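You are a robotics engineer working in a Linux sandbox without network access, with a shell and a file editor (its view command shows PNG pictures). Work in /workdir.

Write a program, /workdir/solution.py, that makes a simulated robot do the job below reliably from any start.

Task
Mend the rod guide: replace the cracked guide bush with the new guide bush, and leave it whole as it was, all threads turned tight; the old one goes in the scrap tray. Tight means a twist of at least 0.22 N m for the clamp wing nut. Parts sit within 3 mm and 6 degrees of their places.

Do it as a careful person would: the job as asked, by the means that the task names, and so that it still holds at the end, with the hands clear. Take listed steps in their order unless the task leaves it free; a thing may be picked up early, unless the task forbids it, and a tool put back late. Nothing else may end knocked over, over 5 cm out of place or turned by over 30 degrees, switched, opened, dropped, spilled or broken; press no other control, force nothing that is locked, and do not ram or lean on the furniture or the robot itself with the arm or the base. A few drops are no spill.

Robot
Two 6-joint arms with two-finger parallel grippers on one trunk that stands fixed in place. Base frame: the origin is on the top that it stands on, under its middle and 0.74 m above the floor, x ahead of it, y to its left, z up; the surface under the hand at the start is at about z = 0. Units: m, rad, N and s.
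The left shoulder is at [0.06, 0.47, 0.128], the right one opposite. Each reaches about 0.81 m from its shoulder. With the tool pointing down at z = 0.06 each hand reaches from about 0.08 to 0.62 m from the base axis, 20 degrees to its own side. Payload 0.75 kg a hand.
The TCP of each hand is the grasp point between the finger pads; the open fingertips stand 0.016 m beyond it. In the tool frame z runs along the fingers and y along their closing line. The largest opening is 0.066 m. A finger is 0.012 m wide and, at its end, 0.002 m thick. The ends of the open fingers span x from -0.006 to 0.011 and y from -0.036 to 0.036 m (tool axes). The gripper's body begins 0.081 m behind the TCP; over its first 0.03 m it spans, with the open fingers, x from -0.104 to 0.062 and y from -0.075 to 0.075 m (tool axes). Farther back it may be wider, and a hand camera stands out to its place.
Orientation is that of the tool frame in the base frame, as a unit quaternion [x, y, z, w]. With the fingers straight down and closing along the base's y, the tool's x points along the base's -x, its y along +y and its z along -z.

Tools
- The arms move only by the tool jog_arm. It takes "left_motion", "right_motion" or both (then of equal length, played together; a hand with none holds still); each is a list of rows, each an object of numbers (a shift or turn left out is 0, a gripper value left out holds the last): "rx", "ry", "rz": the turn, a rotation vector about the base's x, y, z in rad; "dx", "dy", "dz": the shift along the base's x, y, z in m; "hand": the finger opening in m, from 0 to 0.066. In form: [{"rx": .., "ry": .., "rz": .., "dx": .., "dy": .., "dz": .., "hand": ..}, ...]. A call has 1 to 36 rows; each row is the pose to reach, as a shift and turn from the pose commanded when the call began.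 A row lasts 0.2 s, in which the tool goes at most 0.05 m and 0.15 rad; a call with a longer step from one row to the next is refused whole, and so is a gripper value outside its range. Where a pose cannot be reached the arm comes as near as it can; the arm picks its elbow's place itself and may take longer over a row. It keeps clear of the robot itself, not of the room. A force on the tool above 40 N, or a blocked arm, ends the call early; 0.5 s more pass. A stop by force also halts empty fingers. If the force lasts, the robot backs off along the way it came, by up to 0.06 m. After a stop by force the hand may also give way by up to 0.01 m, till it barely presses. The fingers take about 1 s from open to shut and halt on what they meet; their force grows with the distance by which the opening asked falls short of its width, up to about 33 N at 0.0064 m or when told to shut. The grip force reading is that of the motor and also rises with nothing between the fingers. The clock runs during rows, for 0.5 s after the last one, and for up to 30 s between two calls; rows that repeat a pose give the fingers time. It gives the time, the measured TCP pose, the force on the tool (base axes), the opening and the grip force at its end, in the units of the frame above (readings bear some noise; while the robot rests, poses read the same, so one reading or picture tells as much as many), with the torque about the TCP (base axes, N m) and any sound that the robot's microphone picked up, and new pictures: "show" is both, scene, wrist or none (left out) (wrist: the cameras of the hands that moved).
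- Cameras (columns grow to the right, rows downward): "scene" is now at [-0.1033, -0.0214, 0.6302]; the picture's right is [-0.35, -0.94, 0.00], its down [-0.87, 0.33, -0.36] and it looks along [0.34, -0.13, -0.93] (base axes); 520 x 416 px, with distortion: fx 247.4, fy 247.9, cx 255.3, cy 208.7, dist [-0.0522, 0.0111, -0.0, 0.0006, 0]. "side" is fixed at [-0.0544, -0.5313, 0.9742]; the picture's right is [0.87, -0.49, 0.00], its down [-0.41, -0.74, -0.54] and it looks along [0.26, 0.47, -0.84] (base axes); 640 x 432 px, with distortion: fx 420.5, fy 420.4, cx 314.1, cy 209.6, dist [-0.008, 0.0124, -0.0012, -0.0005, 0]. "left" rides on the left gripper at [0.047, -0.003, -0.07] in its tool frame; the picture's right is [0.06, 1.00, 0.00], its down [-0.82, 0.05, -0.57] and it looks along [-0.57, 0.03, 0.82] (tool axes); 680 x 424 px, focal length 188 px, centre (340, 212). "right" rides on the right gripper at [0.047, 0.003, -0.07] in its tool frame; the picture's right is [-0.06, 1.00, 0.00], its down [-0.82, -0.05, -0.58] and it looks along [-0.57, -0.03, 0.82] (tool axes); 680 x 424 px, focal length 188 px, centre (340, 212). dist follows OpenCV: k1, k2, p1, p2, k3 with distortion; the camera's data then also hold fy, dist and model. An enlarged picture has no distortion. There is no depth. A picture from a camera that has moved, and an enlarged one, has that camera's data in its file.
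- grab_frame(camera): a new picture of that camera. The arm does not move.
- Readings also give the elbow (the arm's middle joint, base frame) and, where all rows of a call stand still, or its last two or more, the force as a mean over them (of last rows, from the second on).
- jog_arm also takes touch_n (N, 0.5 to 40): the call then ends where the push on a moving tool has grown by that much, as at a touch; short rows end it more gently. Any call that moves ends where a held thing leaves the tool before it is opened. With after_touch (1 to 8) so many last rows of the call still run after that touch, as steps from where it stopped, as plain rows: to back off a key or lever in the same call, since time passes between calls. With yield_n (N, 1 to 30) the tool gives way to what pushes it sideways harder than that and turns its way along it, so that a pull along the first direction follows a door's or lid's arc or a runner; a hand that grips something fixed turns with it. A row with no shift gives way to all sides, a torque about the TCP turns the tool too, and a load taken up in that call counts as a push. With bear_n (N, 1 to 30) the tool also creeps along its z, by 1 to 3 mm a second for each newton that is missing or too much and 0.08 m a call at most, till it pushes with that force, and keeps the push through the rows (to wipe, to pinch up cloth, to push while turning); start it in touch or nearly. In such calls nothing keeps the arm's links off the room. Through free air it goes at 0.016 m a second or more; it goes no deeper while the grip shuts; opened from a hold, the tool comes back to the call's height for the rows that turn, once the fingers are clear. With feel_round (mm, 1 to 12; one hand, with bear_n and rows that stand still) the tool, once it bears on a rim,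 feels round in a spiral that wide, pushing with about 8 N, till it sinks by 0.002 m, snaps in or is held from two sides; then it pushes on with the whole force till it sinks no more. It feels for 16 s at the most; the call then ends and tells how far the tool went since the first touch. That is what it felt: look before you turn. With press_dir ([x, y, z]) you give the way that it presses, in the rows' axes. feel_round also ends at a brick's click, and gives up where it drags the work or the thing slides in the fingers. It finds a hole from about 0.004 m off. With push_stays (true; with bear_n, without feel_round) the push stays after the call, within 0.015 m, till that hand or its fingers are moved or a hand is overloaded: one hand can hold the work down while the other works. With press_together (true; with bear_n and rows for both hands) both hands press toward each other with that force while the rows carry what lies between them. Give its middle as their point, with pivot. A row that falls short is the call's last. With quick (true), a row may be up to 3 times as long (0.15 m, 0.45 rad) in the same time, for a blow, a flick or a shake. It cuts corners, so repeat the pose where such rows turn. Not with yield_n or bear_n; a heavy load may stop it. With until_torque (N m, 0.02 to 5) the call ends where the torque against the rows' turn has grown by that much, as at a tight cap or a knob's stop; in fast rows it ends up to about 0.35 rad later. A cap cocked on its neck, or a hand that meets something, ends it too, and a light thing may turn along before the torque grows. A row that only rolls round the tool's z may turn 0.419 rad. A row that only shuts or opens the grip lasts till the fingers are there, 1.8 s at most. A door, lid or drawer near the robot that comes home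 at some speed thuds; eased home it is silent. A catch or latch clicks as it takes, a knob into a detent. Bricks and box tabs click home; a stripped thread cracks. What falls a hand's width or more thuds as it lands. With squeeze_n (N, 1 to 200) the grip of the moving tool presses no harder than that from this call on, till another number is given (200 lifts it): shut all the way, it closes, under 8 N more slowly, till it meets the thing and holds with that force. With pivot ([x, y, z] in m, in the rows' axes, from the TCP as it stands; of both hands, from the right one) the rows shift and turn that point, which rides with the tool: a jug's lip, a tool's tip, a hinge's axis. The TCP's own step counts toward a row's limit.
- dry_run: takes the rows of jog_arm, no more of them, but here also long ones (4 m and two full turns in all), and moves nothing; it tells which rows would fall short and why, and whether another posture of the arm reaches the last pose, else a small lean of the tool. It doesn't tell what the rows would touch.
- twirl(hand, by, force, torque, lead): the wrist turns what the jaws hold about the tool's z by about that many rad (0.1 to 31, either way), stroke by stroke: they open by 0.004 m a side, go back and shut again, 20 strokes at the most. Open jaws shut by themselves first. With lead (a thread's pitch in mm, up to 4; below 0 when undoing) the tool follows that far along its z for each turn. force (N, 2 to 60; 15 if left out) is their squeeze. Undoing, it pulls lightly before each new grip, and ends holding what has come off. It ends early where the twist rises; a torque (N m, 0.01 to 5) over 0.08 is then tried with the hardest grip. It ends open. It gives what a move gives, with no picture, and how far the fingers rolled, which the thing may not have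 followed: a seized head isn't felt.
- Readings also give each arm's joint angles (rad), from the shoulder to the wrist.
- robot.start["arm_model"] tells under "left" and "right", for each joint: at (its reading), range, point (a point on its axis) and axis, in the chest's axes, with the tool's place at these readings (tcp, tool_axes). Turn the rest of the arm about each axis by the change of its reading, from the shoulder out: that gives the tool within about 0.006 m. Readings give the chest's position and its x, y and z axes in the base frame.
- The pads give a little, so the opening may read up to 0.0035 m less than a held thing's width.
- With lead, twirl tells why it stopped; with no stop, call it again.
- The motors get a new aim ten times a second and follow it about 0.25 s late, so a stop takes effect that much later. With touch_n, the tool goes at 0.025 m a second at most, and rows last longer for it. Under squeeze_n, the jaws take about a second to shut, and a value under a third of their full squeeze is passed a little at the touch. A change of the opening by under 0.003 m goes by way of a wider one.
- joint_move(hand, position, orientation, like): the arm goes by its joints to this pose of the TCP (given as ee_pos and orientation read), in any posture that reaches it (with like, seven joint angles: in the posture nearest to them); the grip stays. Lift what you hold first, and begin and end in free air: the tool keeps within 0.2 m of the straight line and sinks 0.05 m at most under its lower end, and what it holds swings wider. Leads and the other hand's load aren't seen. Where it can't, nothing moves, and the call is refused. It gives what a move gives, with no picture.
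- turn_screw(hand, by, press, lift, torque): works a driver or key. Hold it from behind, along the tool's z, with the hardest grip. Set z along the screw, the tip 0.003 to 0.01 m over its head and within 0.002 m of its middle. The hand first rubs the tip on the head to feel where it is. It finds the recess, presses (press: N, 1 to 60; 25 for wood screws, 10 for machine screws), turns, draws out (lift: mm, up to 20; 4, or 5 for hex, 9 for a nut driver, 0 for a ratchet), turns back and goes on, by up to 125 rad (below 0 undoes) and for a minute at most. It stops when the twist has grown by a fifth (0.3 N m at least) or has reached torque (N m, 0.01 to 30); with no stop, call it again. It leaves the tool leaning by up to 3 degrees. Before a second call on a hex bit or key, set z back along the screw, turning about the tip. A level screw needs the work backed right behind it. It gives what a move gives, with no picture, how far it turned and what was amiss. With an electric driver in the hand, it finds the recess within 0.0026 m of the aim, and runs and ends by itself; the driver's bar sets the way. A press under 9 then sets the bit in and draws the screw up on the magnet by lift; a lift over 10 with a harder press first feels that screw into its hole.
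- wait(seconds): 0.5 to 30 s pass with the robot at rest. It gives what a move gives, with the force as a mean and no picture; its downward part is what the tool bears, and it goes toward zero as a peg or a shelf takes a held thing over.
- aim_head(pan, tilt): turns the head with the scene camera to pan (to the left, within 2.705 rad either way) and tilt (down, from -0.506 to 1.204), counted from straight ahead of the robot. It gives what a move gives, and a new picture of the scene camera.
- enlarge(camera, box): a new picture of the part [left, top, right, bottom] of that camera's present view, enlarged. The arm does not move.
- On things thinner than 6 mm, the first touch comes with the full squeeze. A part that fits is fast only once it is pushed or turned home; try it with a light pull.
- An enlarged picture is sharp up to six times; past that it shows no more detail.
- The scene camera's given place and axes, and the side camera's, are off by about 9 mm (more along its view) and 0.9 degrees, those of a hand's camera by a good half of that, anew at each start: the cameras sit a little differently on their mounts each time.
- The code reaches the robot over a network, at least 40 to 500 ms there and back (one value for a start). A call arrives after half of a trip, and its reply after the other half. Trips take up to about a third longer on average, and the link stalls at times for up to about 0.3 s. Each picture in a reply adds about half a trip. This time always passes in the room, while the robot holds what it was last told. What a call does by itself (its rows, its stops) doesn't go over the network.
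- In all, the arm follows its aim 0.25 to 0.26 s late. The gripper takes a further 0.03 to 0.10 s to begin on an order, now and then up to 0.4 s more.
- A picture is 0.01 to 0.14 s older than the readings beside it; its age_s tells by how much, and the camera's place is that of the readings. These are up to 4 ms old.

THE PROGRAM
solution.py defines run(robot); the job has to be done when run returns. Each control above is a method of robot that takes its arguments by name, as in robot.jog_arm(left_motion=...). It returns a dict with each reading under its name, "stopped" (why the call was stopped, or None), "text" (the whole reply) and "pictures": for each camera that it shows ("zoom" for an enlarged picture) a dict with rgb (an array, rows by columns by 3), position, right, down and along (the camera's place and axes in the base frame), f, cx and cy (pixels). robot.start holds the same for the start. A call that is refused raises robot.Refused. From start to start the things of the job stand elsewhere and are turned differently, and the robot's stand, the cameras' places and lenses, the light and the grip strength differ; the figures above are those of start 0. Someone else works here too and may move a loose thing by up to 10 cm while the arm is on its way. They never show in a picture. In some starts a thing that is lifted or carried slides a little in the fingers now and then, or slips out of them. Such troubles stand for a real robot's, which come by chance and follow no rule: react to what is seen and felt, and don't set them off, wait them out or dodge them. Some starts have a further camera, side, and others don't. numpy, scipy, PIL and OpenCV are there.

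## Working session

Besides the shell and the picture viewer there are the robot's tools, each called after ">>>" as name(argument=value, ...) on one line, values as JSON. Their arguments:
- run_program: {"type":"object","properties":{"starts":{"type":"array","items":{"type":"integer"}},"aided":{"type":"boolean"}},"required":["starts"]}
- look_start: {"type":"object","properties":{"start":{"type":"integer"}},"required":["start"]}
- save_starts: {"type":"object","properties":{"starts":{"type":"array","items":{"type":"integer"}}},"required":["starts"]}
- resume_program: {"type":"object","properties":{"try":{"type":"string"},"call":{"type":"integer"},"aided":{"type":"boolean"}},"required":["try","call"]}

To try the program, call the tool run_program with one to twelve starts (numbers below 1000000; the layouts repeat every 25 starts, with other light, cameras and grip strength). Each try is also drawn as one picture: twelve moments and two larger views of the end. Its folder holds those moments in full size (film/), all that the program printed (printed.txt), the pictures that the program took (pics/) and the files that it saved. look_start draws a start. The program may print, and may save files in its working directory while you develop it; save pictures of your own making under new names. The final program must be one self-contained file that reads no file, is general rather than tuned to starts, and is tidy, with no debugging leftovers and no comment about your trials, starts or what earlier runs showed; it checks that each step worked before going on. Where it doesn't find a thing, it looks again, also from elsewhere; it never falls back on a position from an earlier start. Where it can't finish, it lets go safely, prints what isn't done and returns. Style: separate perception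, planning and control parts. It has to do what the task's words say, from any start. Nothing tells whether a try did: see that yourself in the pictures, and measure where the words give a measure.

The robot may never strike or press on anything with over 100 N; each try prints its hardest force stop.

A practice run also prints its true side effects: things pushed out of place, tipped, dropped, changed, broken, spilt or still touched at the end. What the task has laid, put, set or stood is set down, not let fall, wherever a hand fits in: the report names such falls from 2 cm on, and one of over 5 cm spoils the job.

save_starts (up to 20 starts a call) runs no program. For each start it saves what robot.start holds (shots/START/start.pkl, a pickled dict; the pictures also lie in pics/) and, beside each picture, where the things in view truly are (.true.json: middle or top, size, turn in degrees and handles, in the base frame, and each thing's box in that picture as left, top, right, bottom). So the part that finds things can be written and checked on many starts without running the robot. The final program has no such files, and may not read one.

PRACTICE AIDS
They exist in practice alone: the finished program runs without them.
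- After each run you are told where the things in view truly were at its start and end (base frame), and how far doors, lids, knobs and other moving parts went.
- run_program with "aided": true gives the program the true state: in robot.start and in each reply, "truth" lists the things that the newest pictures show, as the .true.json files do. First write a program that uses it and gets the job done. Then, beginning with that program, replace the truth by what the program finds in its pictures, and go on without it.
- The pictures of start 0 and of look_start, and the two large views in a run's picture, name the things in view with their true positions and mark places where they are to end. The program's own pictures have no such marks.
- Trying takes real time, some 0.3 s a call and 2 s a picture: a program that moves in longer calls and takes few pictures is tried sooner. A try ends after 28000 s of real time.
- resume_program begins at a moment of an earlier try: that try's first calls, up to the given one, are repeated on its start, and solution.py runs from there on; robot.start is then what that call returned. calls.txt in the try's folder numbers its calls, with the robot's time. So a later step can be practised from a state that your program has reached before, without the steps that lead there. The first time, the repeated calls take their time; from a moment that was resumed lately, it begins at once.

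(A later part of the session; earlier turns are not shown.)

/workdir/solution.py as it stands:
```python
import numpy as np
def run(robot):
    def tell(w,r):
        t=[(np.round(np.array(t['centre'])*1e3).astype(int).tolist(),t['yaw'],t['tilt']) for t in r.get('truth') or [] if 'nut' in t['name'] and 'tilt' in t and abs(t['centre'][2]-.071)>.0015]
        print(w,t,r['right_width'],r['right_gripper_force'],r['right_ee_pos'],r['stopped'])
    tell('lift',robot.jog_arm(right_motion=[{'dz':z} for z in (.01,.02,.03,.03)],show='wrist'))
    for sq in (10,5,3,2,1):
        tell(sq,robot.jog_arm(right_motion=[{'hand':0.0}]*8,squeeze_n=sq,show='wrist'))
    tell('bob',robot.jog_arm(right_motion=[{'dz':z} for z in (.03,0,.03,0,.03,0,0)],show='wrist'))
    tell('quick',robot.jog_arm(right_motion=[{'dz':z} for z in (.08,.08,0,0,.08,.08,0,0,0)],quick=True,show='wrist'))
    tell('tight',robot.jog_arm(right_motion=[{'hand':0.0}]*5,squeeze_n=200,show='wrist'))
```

```bash
cd /workdir && cat src/d_view.py && cat dev1.py && cat offline.py && cat build.py
```

```text
# ----------------------------------------------------------------------------
# Perception: pictures, and fitting a body's edges to them
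# ----------------------------------------------------------------------------

class View:
    """One picture, free of distortion, with its camera's pose."""

    def __init__(self, picture):
        rgb = np.ascontiguousarray(picture["rgb"])
        self.f, self.centre = float(picture["f"]), np.array([picture["cx"], picture["cy"]]) - 0.5
        if picture.get("dist") is not None:
            cx, cy = self.centre
            given = np.array([[self.f, 0, cx], [0, picture.get("fy", self.f), cy], [0, 0, 1]])
            wanted = np.array([[self.f, 0, cx], [0, self.f, cy], [0, 0, 1]])
            rgb = cv2.undistort(rgb, given, np.asarray(picture["dist"], float), None, wanted)
        axes = np.column_stack([picture["right"], picture["down"], picture["along"]])
        self.camera = pose(picture["position"], Rotation.from_matrix(axes).as_matrix())
        self.rgb = rgb
        self.size = np.array(rgb.shape[1::-1])
        self.smooth = cv2.GaussianBlur(rgb.astype(np.float32), (0, 0), 0.6)
        self.blocked = np.zeros(rgb.shape[:2], np.uint8)
        self._slopes = {}

    def project(self, points):
        points = np.asarray(points, float)
        return points[..., :2] / np.maximum(points[..., 2:], 1e-4) * self.f + self.centre

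    def rays(self, pixels):
        flat = (np.asarray(pixels, float) - self.centre) / self.f
        return np.concatenate([flat, np.ones(flat.shape[:-1] + (1,))], axis=-1)

    def pixels(self, points):
        """Where points of the room show."""
        return self.project(apply(inv(self.camera), points))

    def on_level(self, pixel, height):
        """Where a pixel's ray meets a level plane."""
        ray = self.camera[:3, :3] @ self.rays(pixel)
        return self.camera[:3, 3] + ray * (height - self.camera[2, 3]) / min(ray[2], -1e-6)

    def scale(self, point):
        """Pixels per metre at a point of the room."""
        return self.f / max(apply(inv(self.camera), point)[2], 0.02)

    def coarseness(self, point):
        """By how many pixels an edge at a point of the room may miss that of a model."""
        return float(np.clip(0.25 * MM * self.scale(point), 1, 2))

    def frame(self, camera, point, radius):
        """The box to enlarge so that a ball round this point fills it, with the camera at that pose."""
        point = apply(inv(camera), point)
        half = self.size / 2 * np.clip(2 * radius * self.f / max(point[2], 0.02) / self.size[1], 0.2, 1)
        middle = np.clip(self.project(point), half, self.size - half)
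        return [int(round(v)) for v in (*(middle - half), *(middle + half))]

    def sample(self, image, pixels):
        pixels = np.asarray(pixels, np.float32)
        return cv2.remap(image, pixels[..., 0], pixels[..., 1], cv2.INTER_LINEAR,
                         borderMode=cv2.BORDER_REPLICATE)

    def tones(self, pixels):
        """The logarithms of the brightness at these pixels, and of their red and blue against it."""
        logs = np.log(self.sample(self.smooth, np.clip(pixels, -10, 5000)) + 8)
        return logs[..., 1], logs[..., 0] - logs[..., 1], logs[..., 2] - logs[..., 1]

    def free(self, pixels, margin=3):
        inside = ((pixels >= margin) & (pixels < self.size - 1 - margin)).all(-1)
        at = np.clip(np.round(pixels), 0, self.size - 1).astype(int)
        return inside & (self.blocked[at[..., 1], at[..., 0]] == 0)

    def edge_maps(self, blur):
        """For eight directions of the edge's normal, how near each pixel is to such an edge."""
        if blur not in self._slopes:
            image = cv2.GaussianBlur(self.smooth, (0, 0), 0.8)
            gx, gy = cv2.Sobel(image, -1, 1, 0) / 8, cv2.Sobel(image, -1, 0, 1) / 8
            xx, yy, xy = (gx * gx).sum(2), (gy * gy).sum(2), (gx * gy).sum(2)
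            direction = 0.5 * np.arctan2(2 * xy, xx - yy)
            strength = np.sqrt(xx + yy) / (6 + 0.06 * image.mean(2))
            strength = np.clip(2 * strength - 0.5, 0, 1) * (self.blocked == 0)
            disc = cv2.getStructuringElement(cv2.MORPH_ELLIPSE, (2 * (blur // 2) + 1,) * 2)
            maps = []
            for k in range(8):
                near = np.exp(-(wrap(direction - k * np.pi / 8, np.pi) / 0.33) ** 2)
                spread = cv2.dilate((strength * near).astype(np.float32), disc)
                maps.append(cv2.GaussianBlur(spread, (0, 0), 0.4 * blur + 0.3))
            self._slopes[blur] = np.array(maps)
        return self._slopes[blur]


class Outline:
    """The edge points of a body that a view shows, with the body at pose T in the camera's axes."""

    def __init__(self, view, body, T, others=(), spacing=4.0):
        eye = inv(T)[:3, 3]
        step = max(spacing * norm(eye) / view.f, 0.5 * MM)
        points, tangents = body.edges(eye, step)
        keep = (np.abs((unit(points - eye) * tangents).sum(1)) < 0.93) & ~body.hides(eye, points)
        self.view, self.points, self.tangents = view, points[keep], tangents[keep]
        self.unhindered = len(self.points)
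        self.keep((apply(T, self.points)[:, 2] > 0.015) & view.free(view.project(apply(T, self.points))))
        for shape in others:
            self.keep(~shape.hides(eye, self.points))

    def keep(self, chosen):
        self.points, self.tangents = self.points[chosen], self.tangents[chosen]

    def at(self, T):
        """Pixels of the points and the edges' normals there."""
        pixels = self.view.project(apply(T, self.points))
        along = unit(self.view.project(apply(T, self.points + 1e-4 * self.tangents)) - pixels)
        return pixels, np.column_stack([-along[:, 1], along[:, 0]])

    def best_shift(self, T, reach, stride, blur):
        """The shift in pixels under which the outline finds most evidence, and that evidence."""
        pixels, normals = self.at(T)
        bins = np.round(np.arctan2(normals[:, 1], normals[:, 0]) * 8 / np.pi).astype(int) % 8
        steps = np.arange(-(reach // stride), reach // stride + 1) * stride
        at = np.round(pixels).astype(int)
        columns = np.clip(at[:, 0, None, None] + steps[None, None, :], 0, self.view.size[0] - 1)
        rows = np.clip(at[:, 1, None, None] + steps[None, :, None], 0, self.view.size[1] - 1)
        evidence = self.view.edge_maps(blur)[bins[:, None, None], rows, columns].mean(0)
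        row, column = np.unravel_index(evidence.argmax(), evidence.shape)
        return np.array([steps[column], steps[row]], float), float(evidence.max())

    def search(self, T, reach):
        """Looks along each normal for an edge: its pixel, the normal and a weight (0 if none)."""
        view = self.view
        pixels, normals = self.at(T)
        offsets = np.arange(-reach - 1.5, reach + 1.6, 0.5)
        line = pixels[:, None] + offsets[None, :, None] * normals[:, None]
        along = np.column_stack([normals[:, 1], -normals[:, 0]])[:, None]
        profile = sum(view.sample(view.smooth, line + k * along) for k in (-1.5, 0, 1.5)) / 3
        slope = np.linalg.norm(profile[:, 2:] - profile[:, :-2], axis=2)
        left, middle, right = slope[:, :-2], slope[:, 1:-1], slope[:, 2:]
        strength = middle / (5 + 0.05 * profile[:, 2:-2].mean(2))
        peak = (middle > left) & (middle >= right) & (strength > 0.45) & view.free(line[:, 2:-2], 1)
        offsets = offsets[2:-2]
        merit = peak * np.minimum(strength, 2.5) * np.exp(-0.5 * (offsets / (0.7 * reach)) ** 2)
        rows, best = np.arange(len(pixels)), merit.argmax(1)
        a, b, c = left[rows, best], middle[rows, best], right[rows, best]
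        found = offsets[best] + 0.25 * (a - c) / np.minimum(a - 2 * b + c, -1e-6) * peak[rows, best]
        weight = peak[rows, best] * np.minimum(strength[rows, best] / 1.5, 1)
        return pixels + found[:, None] * normals, normals, weight

    def misfit(self, T, targets, normals):
        """Distances from the found edges in pixels, and their change with a small motion of the body."""
        q = apply(T, self.points)
        residual = ((self.view.project(q) - targets) * normals).sum(1)
        gradient = np.column_stack([normals, -(normals * q[:, :2]).sum(1) / q[:, 2]]) * self.view.f / q[:, 2:]
        gradient = gradient @ T[:3, :3]
        return residual, np.hstack([gradient, np.cross(self.points, gradient)])


class Fit:
    """Result of fitting: the body's pose, the share and count of edge points met, and how sure the pose is."""

    def __init__(self, T, share=0.0, count=0, information=None):
        self.T, self.share, self.count = T, share, count
        self.merit = share * count / (count + 8)
        self.information = np.zeros((6, 6)) if information is None else information


def spread_of(shift, height, tilt, yaw):
    """How far a pose may be off, from millimetres and degrees."""
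    return np.r_[shift * MM, shift * MM, height * MM, tilt * DEG, tilt * DEG, yaw * DEG]


def refine(view, body, start, spread, others, reaches=(8, 6, 4, 3, 2), spacing=3.0):
    """Fits the body's pose in the room to the picture's edges; others may hide it."""
    turned = np.kron(np.eye(2), start[:3, :3])
    stiffness = turned.T @ np.diag(1 / spread ** 2) @ turned
    T = prior = inv(view.camera) @ start
    coarseness = view.coarseness(start[:3, 3])
    for reach in np.array(reaches) * coarseness:
        outline = Outline(view, body, T, [Placed(others, inv(view.camera @ T))], spacing)
        if len(outline.points) < 12:
            return Fit(start)
        targets, normals, weight = outline.search(T, reach)
        for scale in (0.6 * reach, 0.4 * reach, 0.25 * reach):
            residual, jacobian = outline.misfit(T, targets, normals)
            w = weight / (1 + (residual / scale) ** 2) ** 2 / max(1.0, 0.5 * reach) ** 2
            information = jacobian.T @ (w[:, None] * jacobian)
            pull = jacobian.T @ (w * residual) + stiffness @ difference(prior, T)
            T = T @ nudge(-np.linalg.solve(information + stiffness, pull))
    met = (weight > 0) & (np.abs(outline.misfit(T, targets, normals)[0]) < coarseness)
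    return Fit(view.camera @ T, float(met.mean()), int(met.sum()), information)


def proof(view, body, T, others):
    """How well a picture bears out a body at pose T, from 0 to 1.

    Clutter lends an outline edges in one or two directions, so they have to be met in all of them, and
    little of the outline may be hidden.
    """
    seen, coarseness = inv(view.camera) @ T, view.coarseness(T[:3, 3])
    outline = Outline(view, body, seen, [Placed(others, inv(T))], 3.0)
    if len(outline.points) < 40:
        return 0.0
    targets, normals, weight = outline.search(seen, 2 * coarseness)
    across, along = (np.linalg.norm(np.subtract(*view.sample(view.smooth, [targets + way, targets - way])), axis=1)
                     for way in (1.5 * normals, normals[:, ::-1] * (1.5, -1.5)))
    met = (weight > 0) & (np.abs(outline.misfit(seen, targets, normals)[0]) < coarseness) & (along < 0.3 * across)
    directions = np.cos(np.arctan2(normals[:, 1:], normals[:, :1]) - np.arange(8) * np.pi / 8) ** 16
    shares = (met @ directions + met.mean() + 1e-3) / (directions.sum(0) + 1)
    return float(np.exp(np.log(shares).mean()) * np.sqrt(len(met) / outline.unhindered))


def slid_home(view, body, middle, trials, reach):
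    """Slides each trial pose level, by up to this reach, to where its outline suits best. The best come first."""
    scale, ranked = view.scale(apply(trials[0], middle)), []
    blur, pixels = int(np.clip(1.2 * MM * scale, 5, 11)), int(np.ceil(reach * scale))
    for trial in trials:
        centre, T = apply(trial, middle), inv(view.camera) @ trial
        outline = Outline(view, body, T, spacing=blur + 1)
        if len(outline.points) > 15:
            shift, evidence = outline.best_shift(T, pixels, max(blur // 2, 2 + pixels // 35), blur)
            slid = pose(view.on_level(view.pixels(centre) + shift, centre[2]) - centre) @ trial
            ranked.append((evidence * (1 - 1 / np.sqrt(len(outline.points))), slid))
    return [trial for _, trial in sorted(ranked, key=lambda pair: -pair[0])]


def leading_fits(view, body, middle, trials, reach, spread, others, count=6):
    """Refines the trial poses that suit the picture best."""
    return [refine(view, body, trial, spread, others, (10, 7, 5, 4, 3, 2), 4.0)
            for trial in slid_home(view, body, middle, trials, reach)[:count]] or [Fit(trials[0])]


def best_fit(*arguments):
    return max(leading_fits(*arguments), key=lambda fit: fit.merit)


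def turned_about(T, point, vector):
    """Pose T turned about a point of its own, by a rotation vector in the room's axes."""
    centre, R = apply(T, point), turn(vector)
    return pose(centre - R @ centre, R) @ T


def depth_reversed(view, T, middle):
    """The pose at which a body that is its own mirror image in y has the same silhouette, near and far exchanged."""
    ray = unit(apply(T, middle) - view.camera[:3, 3])
    rotation = (np.eye(3) - 2 * np.outer(ray, ray)) @ T[:3, :3] * (1, -1, 1)
    return pose(apply(T, middle) - rotation @ middle, rotation)


def scattered(T, middle, spread, count):
    """Poses strewn round T in height and turn."""
    steps = np.random.default_rng(count).normal(size=(count, 4)) * spread[2:]
    return [pose(Z * step[0]) @ turned_about(T, middle, step[1:]) for step in steps]
STEP=[0]; DROPS=[1,2,2,3,5,6]; LAST=7
def inject(job,robot):
    """dev only: opens the fingers part of the way along a carry, once in each step named in DROPS"""
    rng=np.random.default_rng(int(robot.start['pictures']['right']['rgb'].sum())); left=list(DROPS if isinstance(DROPS,list) else rng.choice([1,2,3,5,6,8,9,10],DROPS,replace=False)); note("drops in",left); travel=Handling.travel
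    def dropping(s,hand,goal,**o):
        part=s.load(hand); here=hand.pose
        if part and part.grasp.proper and STEP[0] in left and norm((goal-here)[:2,3])>0.04:
            left.remove(STEP[0]); t=rng.uniform(0,1)**1.3
            A,B=[raised(T,max(s.CLEAR-s.lowest(hand,T),0)) for T in(here,goal)]
            mid=pose(A[:3,3]+t*(B-A)[:3,3],turn(t*turn_vector(B@inv(A)))@A[:3,:3]@turn(rng.normal(0,.12,3)))
            hand.go(A,mid); hand.grip(hand.opening+0.008); hand.grip(0.0); note('DROP',part.name,round(t,2),np.round(apply(inv(s.bench.guide.pose),part.middle)*1e3))
            raise Trouble('dropped on purpose')
        return travel(s,hand,goal,**o)
    Handling.travel=dropping
def run(robot):
    robot,link,job,first=begin(robot)
    if DROPS: inject(job,robot)
    try:
        for i,(name,f) in list(enumerate(job.steps()))[first:LAST]:
            note('=====',i,name,link.readings['time_s']); STEP[0]=i; job.attempt(f)
            note('truth',truthline(link,job))
            pickle.dump({**freeze(job),'next':i+1},open(f'cp_{i}.pkl','wb'))
        print('done')
    except Trouble as t: print('gave up:',i,t); note('GAVE UP',t); job.give_up()
    finally: robot.save()
"""a Job with no robot behind it, placed by the truth of a saved start"""
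from lib import *
np.set_printoptions(linewidth=200,suppress=True,precision=2)
def things(k): return [t for f in sorted(glob.glob(f'shots/{k}/pics/*.true.json')) for t in (lambda j:j if isinstance(j,list) else j['things'])(json.load(open(f)))]
def make(k):
    class R: start=pickle.load(open(f'shots/{k}/start.pkl','rb')); Refused=ValueError
    job=Job(Link(R)); b=job.bench; tr=things(k)
    def T(w,z=None):
        t=[t for t in tr if t['name']==w and 'centre' in t][0]; return flat_pose(*t['centre'][:2],t['centre'][2] if z is None else z,t['yaw']*DEG)
    b.guide.put(Table,T('rod guide',0)); b.tray.put(Table,T('scrap tray',0)); b.new_bush.put(Table,T('new guide bush'))
    job.room.chart(View(R.start['pictures']['scene']))
    def place(hand,P):
        q=hand.joints_for(P); full=np.zeros(7); full[hand.chain.used]=q; W=hand.chain.tool_pose(q)
        hand.link.readings.update({f'{hand.side}_joint angles':full,f'{hand.side}_ee_pos':W[:3,3],f'{hand.side}_orientation':Rotation.from_matrix(W[:3,:3]).as_quat()})
    return job,place
"""build.py            -> final solution.py;  build.py dev.py [runs/NNN_startK/cp_name.pkl] -> dev build (optionally resumed)"""
import glob,sys,re,os,base64,pickle,zlib
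text=''.join(open(f).read() for f in sorted(glob.glob('/workdir/src/[a-z]_*.py')))
if len(sys.argv)>1:
    blob=open(sys.argv[2],'rb').read() if len(sys.argv)>2 else None
    if blob: print('resume at call',pickle.loads(blob)['call'])
    text+=f'\nimport base64,zlib\nBLOB={base64.b64encode(zlib.compress(blob)) if blob else None!r}\n'+open('/workdir/dev_common.py').read()+open(sys.argv[1]).read()
else: text=re.sub(r'(?m)^ *note\(.*\n','',text)
open('/workdir/solution.py','w').write(text.rstrip()+'\n')
compile(text,'solution.py','exec')
```

```bash
cd /workdir && python3 build.py && python3 chk.py; wc -l solution.py; cp solution.py tmp/fallback_023.py
```

```text
unknown names []
unknown attrs ['Refused']
unused []
long lines [(374, 125), (704, 122), (927, 124), (1240, 126), (1244, 122), (1917, 123), (2123, 122)]
2145 lines
2144 solution.py
```

>>> run_program(starts=[127])

```text
start 127: the program ran to its end; ended at 950 s after 492 calls; force stops 0; side effects: none; picture: runs/025_start127/film.png
truly, at the start (base frame, m): rod guide middle [0.219, -0.058, 0.038], turned -132.0 degrees; new guide bush middle [-0.023, 0.135, 0.017], turned -34.0 degrees; shift rod middle [0.208, -0.07, 0.042], turned -132.0 degrees; bush clamp middle [0.246, -0.028, 0.051], turned -132.0 degrees; clamp wing nut middle [0.214, 0.0, 0.071], turned -132.0 degrees; clamp wing nut middle [0.277, -0.057, 0.071], turned -132.0 degrees; cracked guide bush middle [0.246, -0.028, 0.042], turned -132.0 degrees; scrap tray top [0.113, -0.266, 0.004], turned -99.0 degrees; rod guide leaflet middle [0.525, 0.006, 0.133], turned -105.0 degrees; first cream parts board middle [0.18, 0.249, 0.013], turned -93.0 degrees; scrap tray middle [0.113, -0.266, 0.015], turned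 -99.0 degrees; folded work t-shirt middle [0.387, -0.594, 0.029], turned -89.0 degrees; folded work t-shirt middle [0.404, -0.589, 0.009], turned -91.0 degrees
truly, at the end (base frame, m): rod guide middle [0.219, -0.058, 0.038], turned -132.0 degrees; new guide bush middle [0.246, -0.028, 0.042], turned -132.0 degrees; shift rod middle [0.208, -0.07, 0.042], turned -132.0 degrees; bush clamp middle [0.246, -0.028, 0.051], turned -132.0 degrees; clamp wing nut middle [0.214, 0.0, 0.071], turned -143.0 degrees; clamp wing nut middle [0.277, -0.057, 0.071], turned 21.0 degrees; cracked guide bush middle [0.111, -0.263, 0.021], turned 173.0 degrees; scrap tray top [0.111, -0.262, 0.004], turned -97.0 degrees; first cream parts board middle [0.18, 0.249, 0.013], turned -93.0 degrees; scrap tray middle [0.111, -0.262, 0.015], turned -97.0 degrees; blue work t-shirt middle [0.404, 0.557, 0.048], its own corners (two of the hem, then the upper outer ends) [[0.42, 0.581, 0.071], [0.314, 0.531, 0.005], [0.39, 0.574, 0.005], [0.468, 0.44, 0.005]], the middle of its top edge [0.419, 0.512, 0.01], 13% lying open; wash basket middle [0.398, 0.55, 0.02], turned -90.0 degrees; folded work t-shirt middle [0.387, -0.594, 0.029], turned -89.0 degrees; folded work t-shirt middle [0.404, -0.589, 0.009], turned -91.0 degrees
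The rod guide has its new bush, both wing nuts are tight, and the cracked bush is in the tray.
```

```bash
cd /workdir && cat ed.py && cat dev_common.py && cat tmp/h2.py && cat tmp/v1.py && cat tl.sh
```

```text
def sub(f,a,b):
    f='/workdir/src/'+[g for g in __import__('os').listdir('/workdir/src') if g.startswith(f)][0] if len(f)==1 else f
    s=open(f).read(); assert s.count(a)==1,(f,a[:80],s.count(a)); open(f,'w').write(s.replace(a,b))
def span(f,a,b,new):
    """replace from the start of a up to (not including) b; b=None: to the end"""
    f='/workdir/src/'+[g for g in __import__('os').listdir('/workdir/src') if g.startswith(f)][0] if len(f)==1 else f
    s=open(f).read(); assert s.count(a)==1,(f,a[:80],s.count(a)); i=s.index(a); j=len(s) if b is None else s.index(b,i+1)
    open(f,'w').write(s[:i]+new+s[j:])

import pickle, time
np.set_printoptions(linewidth=200, suppress=True)
class Rec:
    def __init__(s, robot):
        s._r=robot; s.start=robot.start; s.Refused=robot.Refused; s.log=[('start',{},robot.start)]; REC[0]=s
    def __getattr__(s, name):
        f=getattr(s._r,name)
        def call(**k):
            r=f(**k); s.log.append((name,k,{**r,'pictures':{c:{a:(b if a!='rgb' else None) for a,b in p.items()} for c,p in r.get('pictures',{}).items()}})); return r
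        return call
    def save(s):
        import zlib
        pickle.dump(s.log,open('log.pkl','wb')); pickle.dump(KEPT,open('fits.pkl','wb'))
def mmdeg(d): return np.round(np.r_[np.asarray(d)[:3]*1e3,np.asarray(d)[3:]/DEG],2)
def truth(r,name): return [t for t in r['truth'] if t['name']==name]
LOGF=open('log.txt','w')
def say(*a): print(*a,file=LOGF,flush=True)
def err(h,goal):
    T=h.pose; return mmdeg(np.r_[apply(T,Z*FINGER_END)-apply(goal,Z*FINGER_END),turn_vector(T@inv(goal))])
def ft(h): return h.arm.reading('contact_force'),h.arm.reading('torque'),h.opening,h.arm.reading('gripper_force')
PICS=True; COUNT=[0]
KEPT=[]
def keep_record(n,a,pic,keep):
    b,part,extra=keep; v=pic[0]; KN={id(globals()[k]):k for k in('BASE','TRAY','ROD','BUSH','OLD_BUSH','CLAMP','NUT')}
    state=[(p.name,KN[id(p.kind)],p.pose if p.holder and (p.holder is not b.guide or b.guide.holder) else None,p.as_built,type(p.holder).__name__,p.lost) for p in b.parts]
    KEPT.append(dict(call=n,what=a[0],camera=v.camera.copy(),blocked=zlib.compress(np.packbits(v.blocked>0).tobytes()),state=state,index=b.parts.index(part),extra=extra,
        T=pic[2].T,share=pic[2].share,count=pic[2].count,truth=REC[0].log[-1][2].get('truth')))
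def note(*a,pic=None,keep=None):
    n=len(REC[0].log)-1+BASECALL[0]
    say(n,*[str(x).replace('array','') if not isinstance(x,np.ndarray) else '['+' '.join(f'{v:g}' for v in np.round(x,2))+']' for x in a])
    if keep: keep_record(n,a,pic,keep)
    if pic and PICS:
        v,b,fit,o=pic; COUNT[0]+=1; T=inv(v.camera)@fit.T
        im=v.rgb.copy(); ol=Outline(v,b,T,[Placed(o,inv(fit.T))],3.0)
        if len(ol.points):
            for x,y in np.round(ol.at(T)[0]).astype(int): im[max(y,0):y+1,max(x,0):x+1]=(0,255,0)
        cv2.imwrite(f'f{n:03d}_{COUNT[0]}.jpg',im[...,::-1],[1,92])
REC=[None]; BASECALL=[0]
def freeze(job):
    import copy
    names={id(Table):'table',id(job.bench.guide):'guide',id(job.left):'left',id(job.right):'right',id(None):None}
    d={'parts':[{**{k:v for k,v in vars(p).items() if k not in('kind','grasp')},'holder':names[id(p.holder)]} for p in job.bench.parts]}
    for h in (job.left,job.right):
        d[h.side]=({k:v for k,v in vars(h.arm).items() if k not in('link','chain')},{k:v for k,v in vars(h.bearings).items() if k!='chain'},h.mount)
    d['room']={k:(v.astype(np.float16) if v.dtype!=bool else v) for k,v in vars(job.room).items() if k!='bench'}
    d['call']=len(REC[0].log)-1+BASECALL[0]; d['start']={k:v for k,v in START[0].items() if k not in('pictures','truth')}
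    return copy.deepcopy(d)
def thaw(d,job):
    b=job.bench; H={'table':Table,'guide':b.guide,'left':job.left,'right':job.right,None:None}
    for p,v in zip(b.parts,d['parts']): vars(p).update(v); p.holder=H[v['holder']]
    for h in (job.left,job.right):
        a,be,h.mount=d[h.side]; vars(h.arm).update(a); vars(h.bearings).update(be)
    vars(job.room).update({k:(v.astype(float) if v.dtype!=bool else v) for k,v in d['room'].items()}); BASECALL[0]=d['call']
START=[None]
def begin(robot):
    robot=Rec(robot); d=pickle.loads(zlib.decompress(base64.b64decode(BLOB))) if BLOB else None
    now=robot.start
    if d:
        pics={s:robot._r.grab_frame(camera=s)['pictures'][s] for s in('left','right')}
        robot.start={**d['start'],**{k:v for k,v in now.items() if k not in('truth','arm_model')},'pictures':pics}
    START[0]=d['start'] if d else now
    link=Link(robot); job=Job(link)
    if d: thaw(d,job); BASECALL[0]+=2
    return robot,link,job,d['next'] if d else 0
def truthline(link,job):
    G=job.bench.guide.pose; tr=link.readings.get('truth',[]); g=[t for t in tr if t['name']=='rod guide']
    if g: G=flat_pose(*g[0]['centre'][:2],0,g[0]['yaw']*DEG)
    return [(t['name'][:9],*np.round(apply(inv(G),t['centre'])*1e3).astype(int).tolist(),round(wrap(t['yaw']*DEG-heading(G[:3,0]))/DEG),t['tilt']) for t in tr if 'tilt' in t and any(w in t['name'] for w in('bush','shift','nut'))]
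import pickle,sys,numpy as np
run,word,lo,hi=sys.argv[1],sys.argv[2],int(sys.argv[3]),int(sys.argv[4])
L=pickle.load(open(f'runs/{run}/log.pkl','rb')); ev={}
for l in open(f'runs/{run}/log.txt'):
    w=l.split()
    if w[0].isdigit() and w[1] in('seize','TROUBLE','DROP') or 'grasps right' in l and 'inf inf inf' not in l: ev[int(w[0])]=' '.join(w[1:4] if w[1]!='TROUBLE' else w[1:12])
last=None
for i in range(lo,min(hi,len(L))):
    n,k,r=L[i]
    t=[(np.round(np.array(t['centre'])*1e3).astype(int).tolist(),t['tilt']) for t in r.get('truth') or [] if word in t['name'] and 'tilt' in t and abs(t['centre'][2]-.071)>.001]
    if i in ev or (t and (last is None or len(t)==len(last) and max(abs(a[1]-b[1]) for a,b in zip(t,last))>9)): print(i,t,ev.get(i,''))
    last=t or last
import sys,glob,cv2,numpy as np
from ds import sheet
ims=[];L=[]
for a in sys.argv[2:]:
    run,call=a.split(':'); fs=sorted(glob.glob(f'runs/{run.replace("_","_start")}/f*.jpg'),key=lambda f:(int(f.split('/f')[-1].split('_')[0]),int(f.split('_')[-1][:-4])))
    f=[f for f in fs if int(f.split('/f')[-1].split('_')[0])<=int(call)][-1]; ims.append(cv2.imread(f)[...,::-1].copy()); L.append(run+' '+f.split('/')[-1])
c=int(sys.argv[1]); sheet(ims,'tmp/m.png',c,min(1,2.2/c),L)
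#!/bin/bash
# tl.sh rundir from to  -> log lines by call number
grep -v -e '  arm ' -e '  fed ' $1/log.txt | awk -v a=${2:-0} -v b=${3:-99999} '$1>=a && $1<=b' | cut -c1-${W:-170}
```

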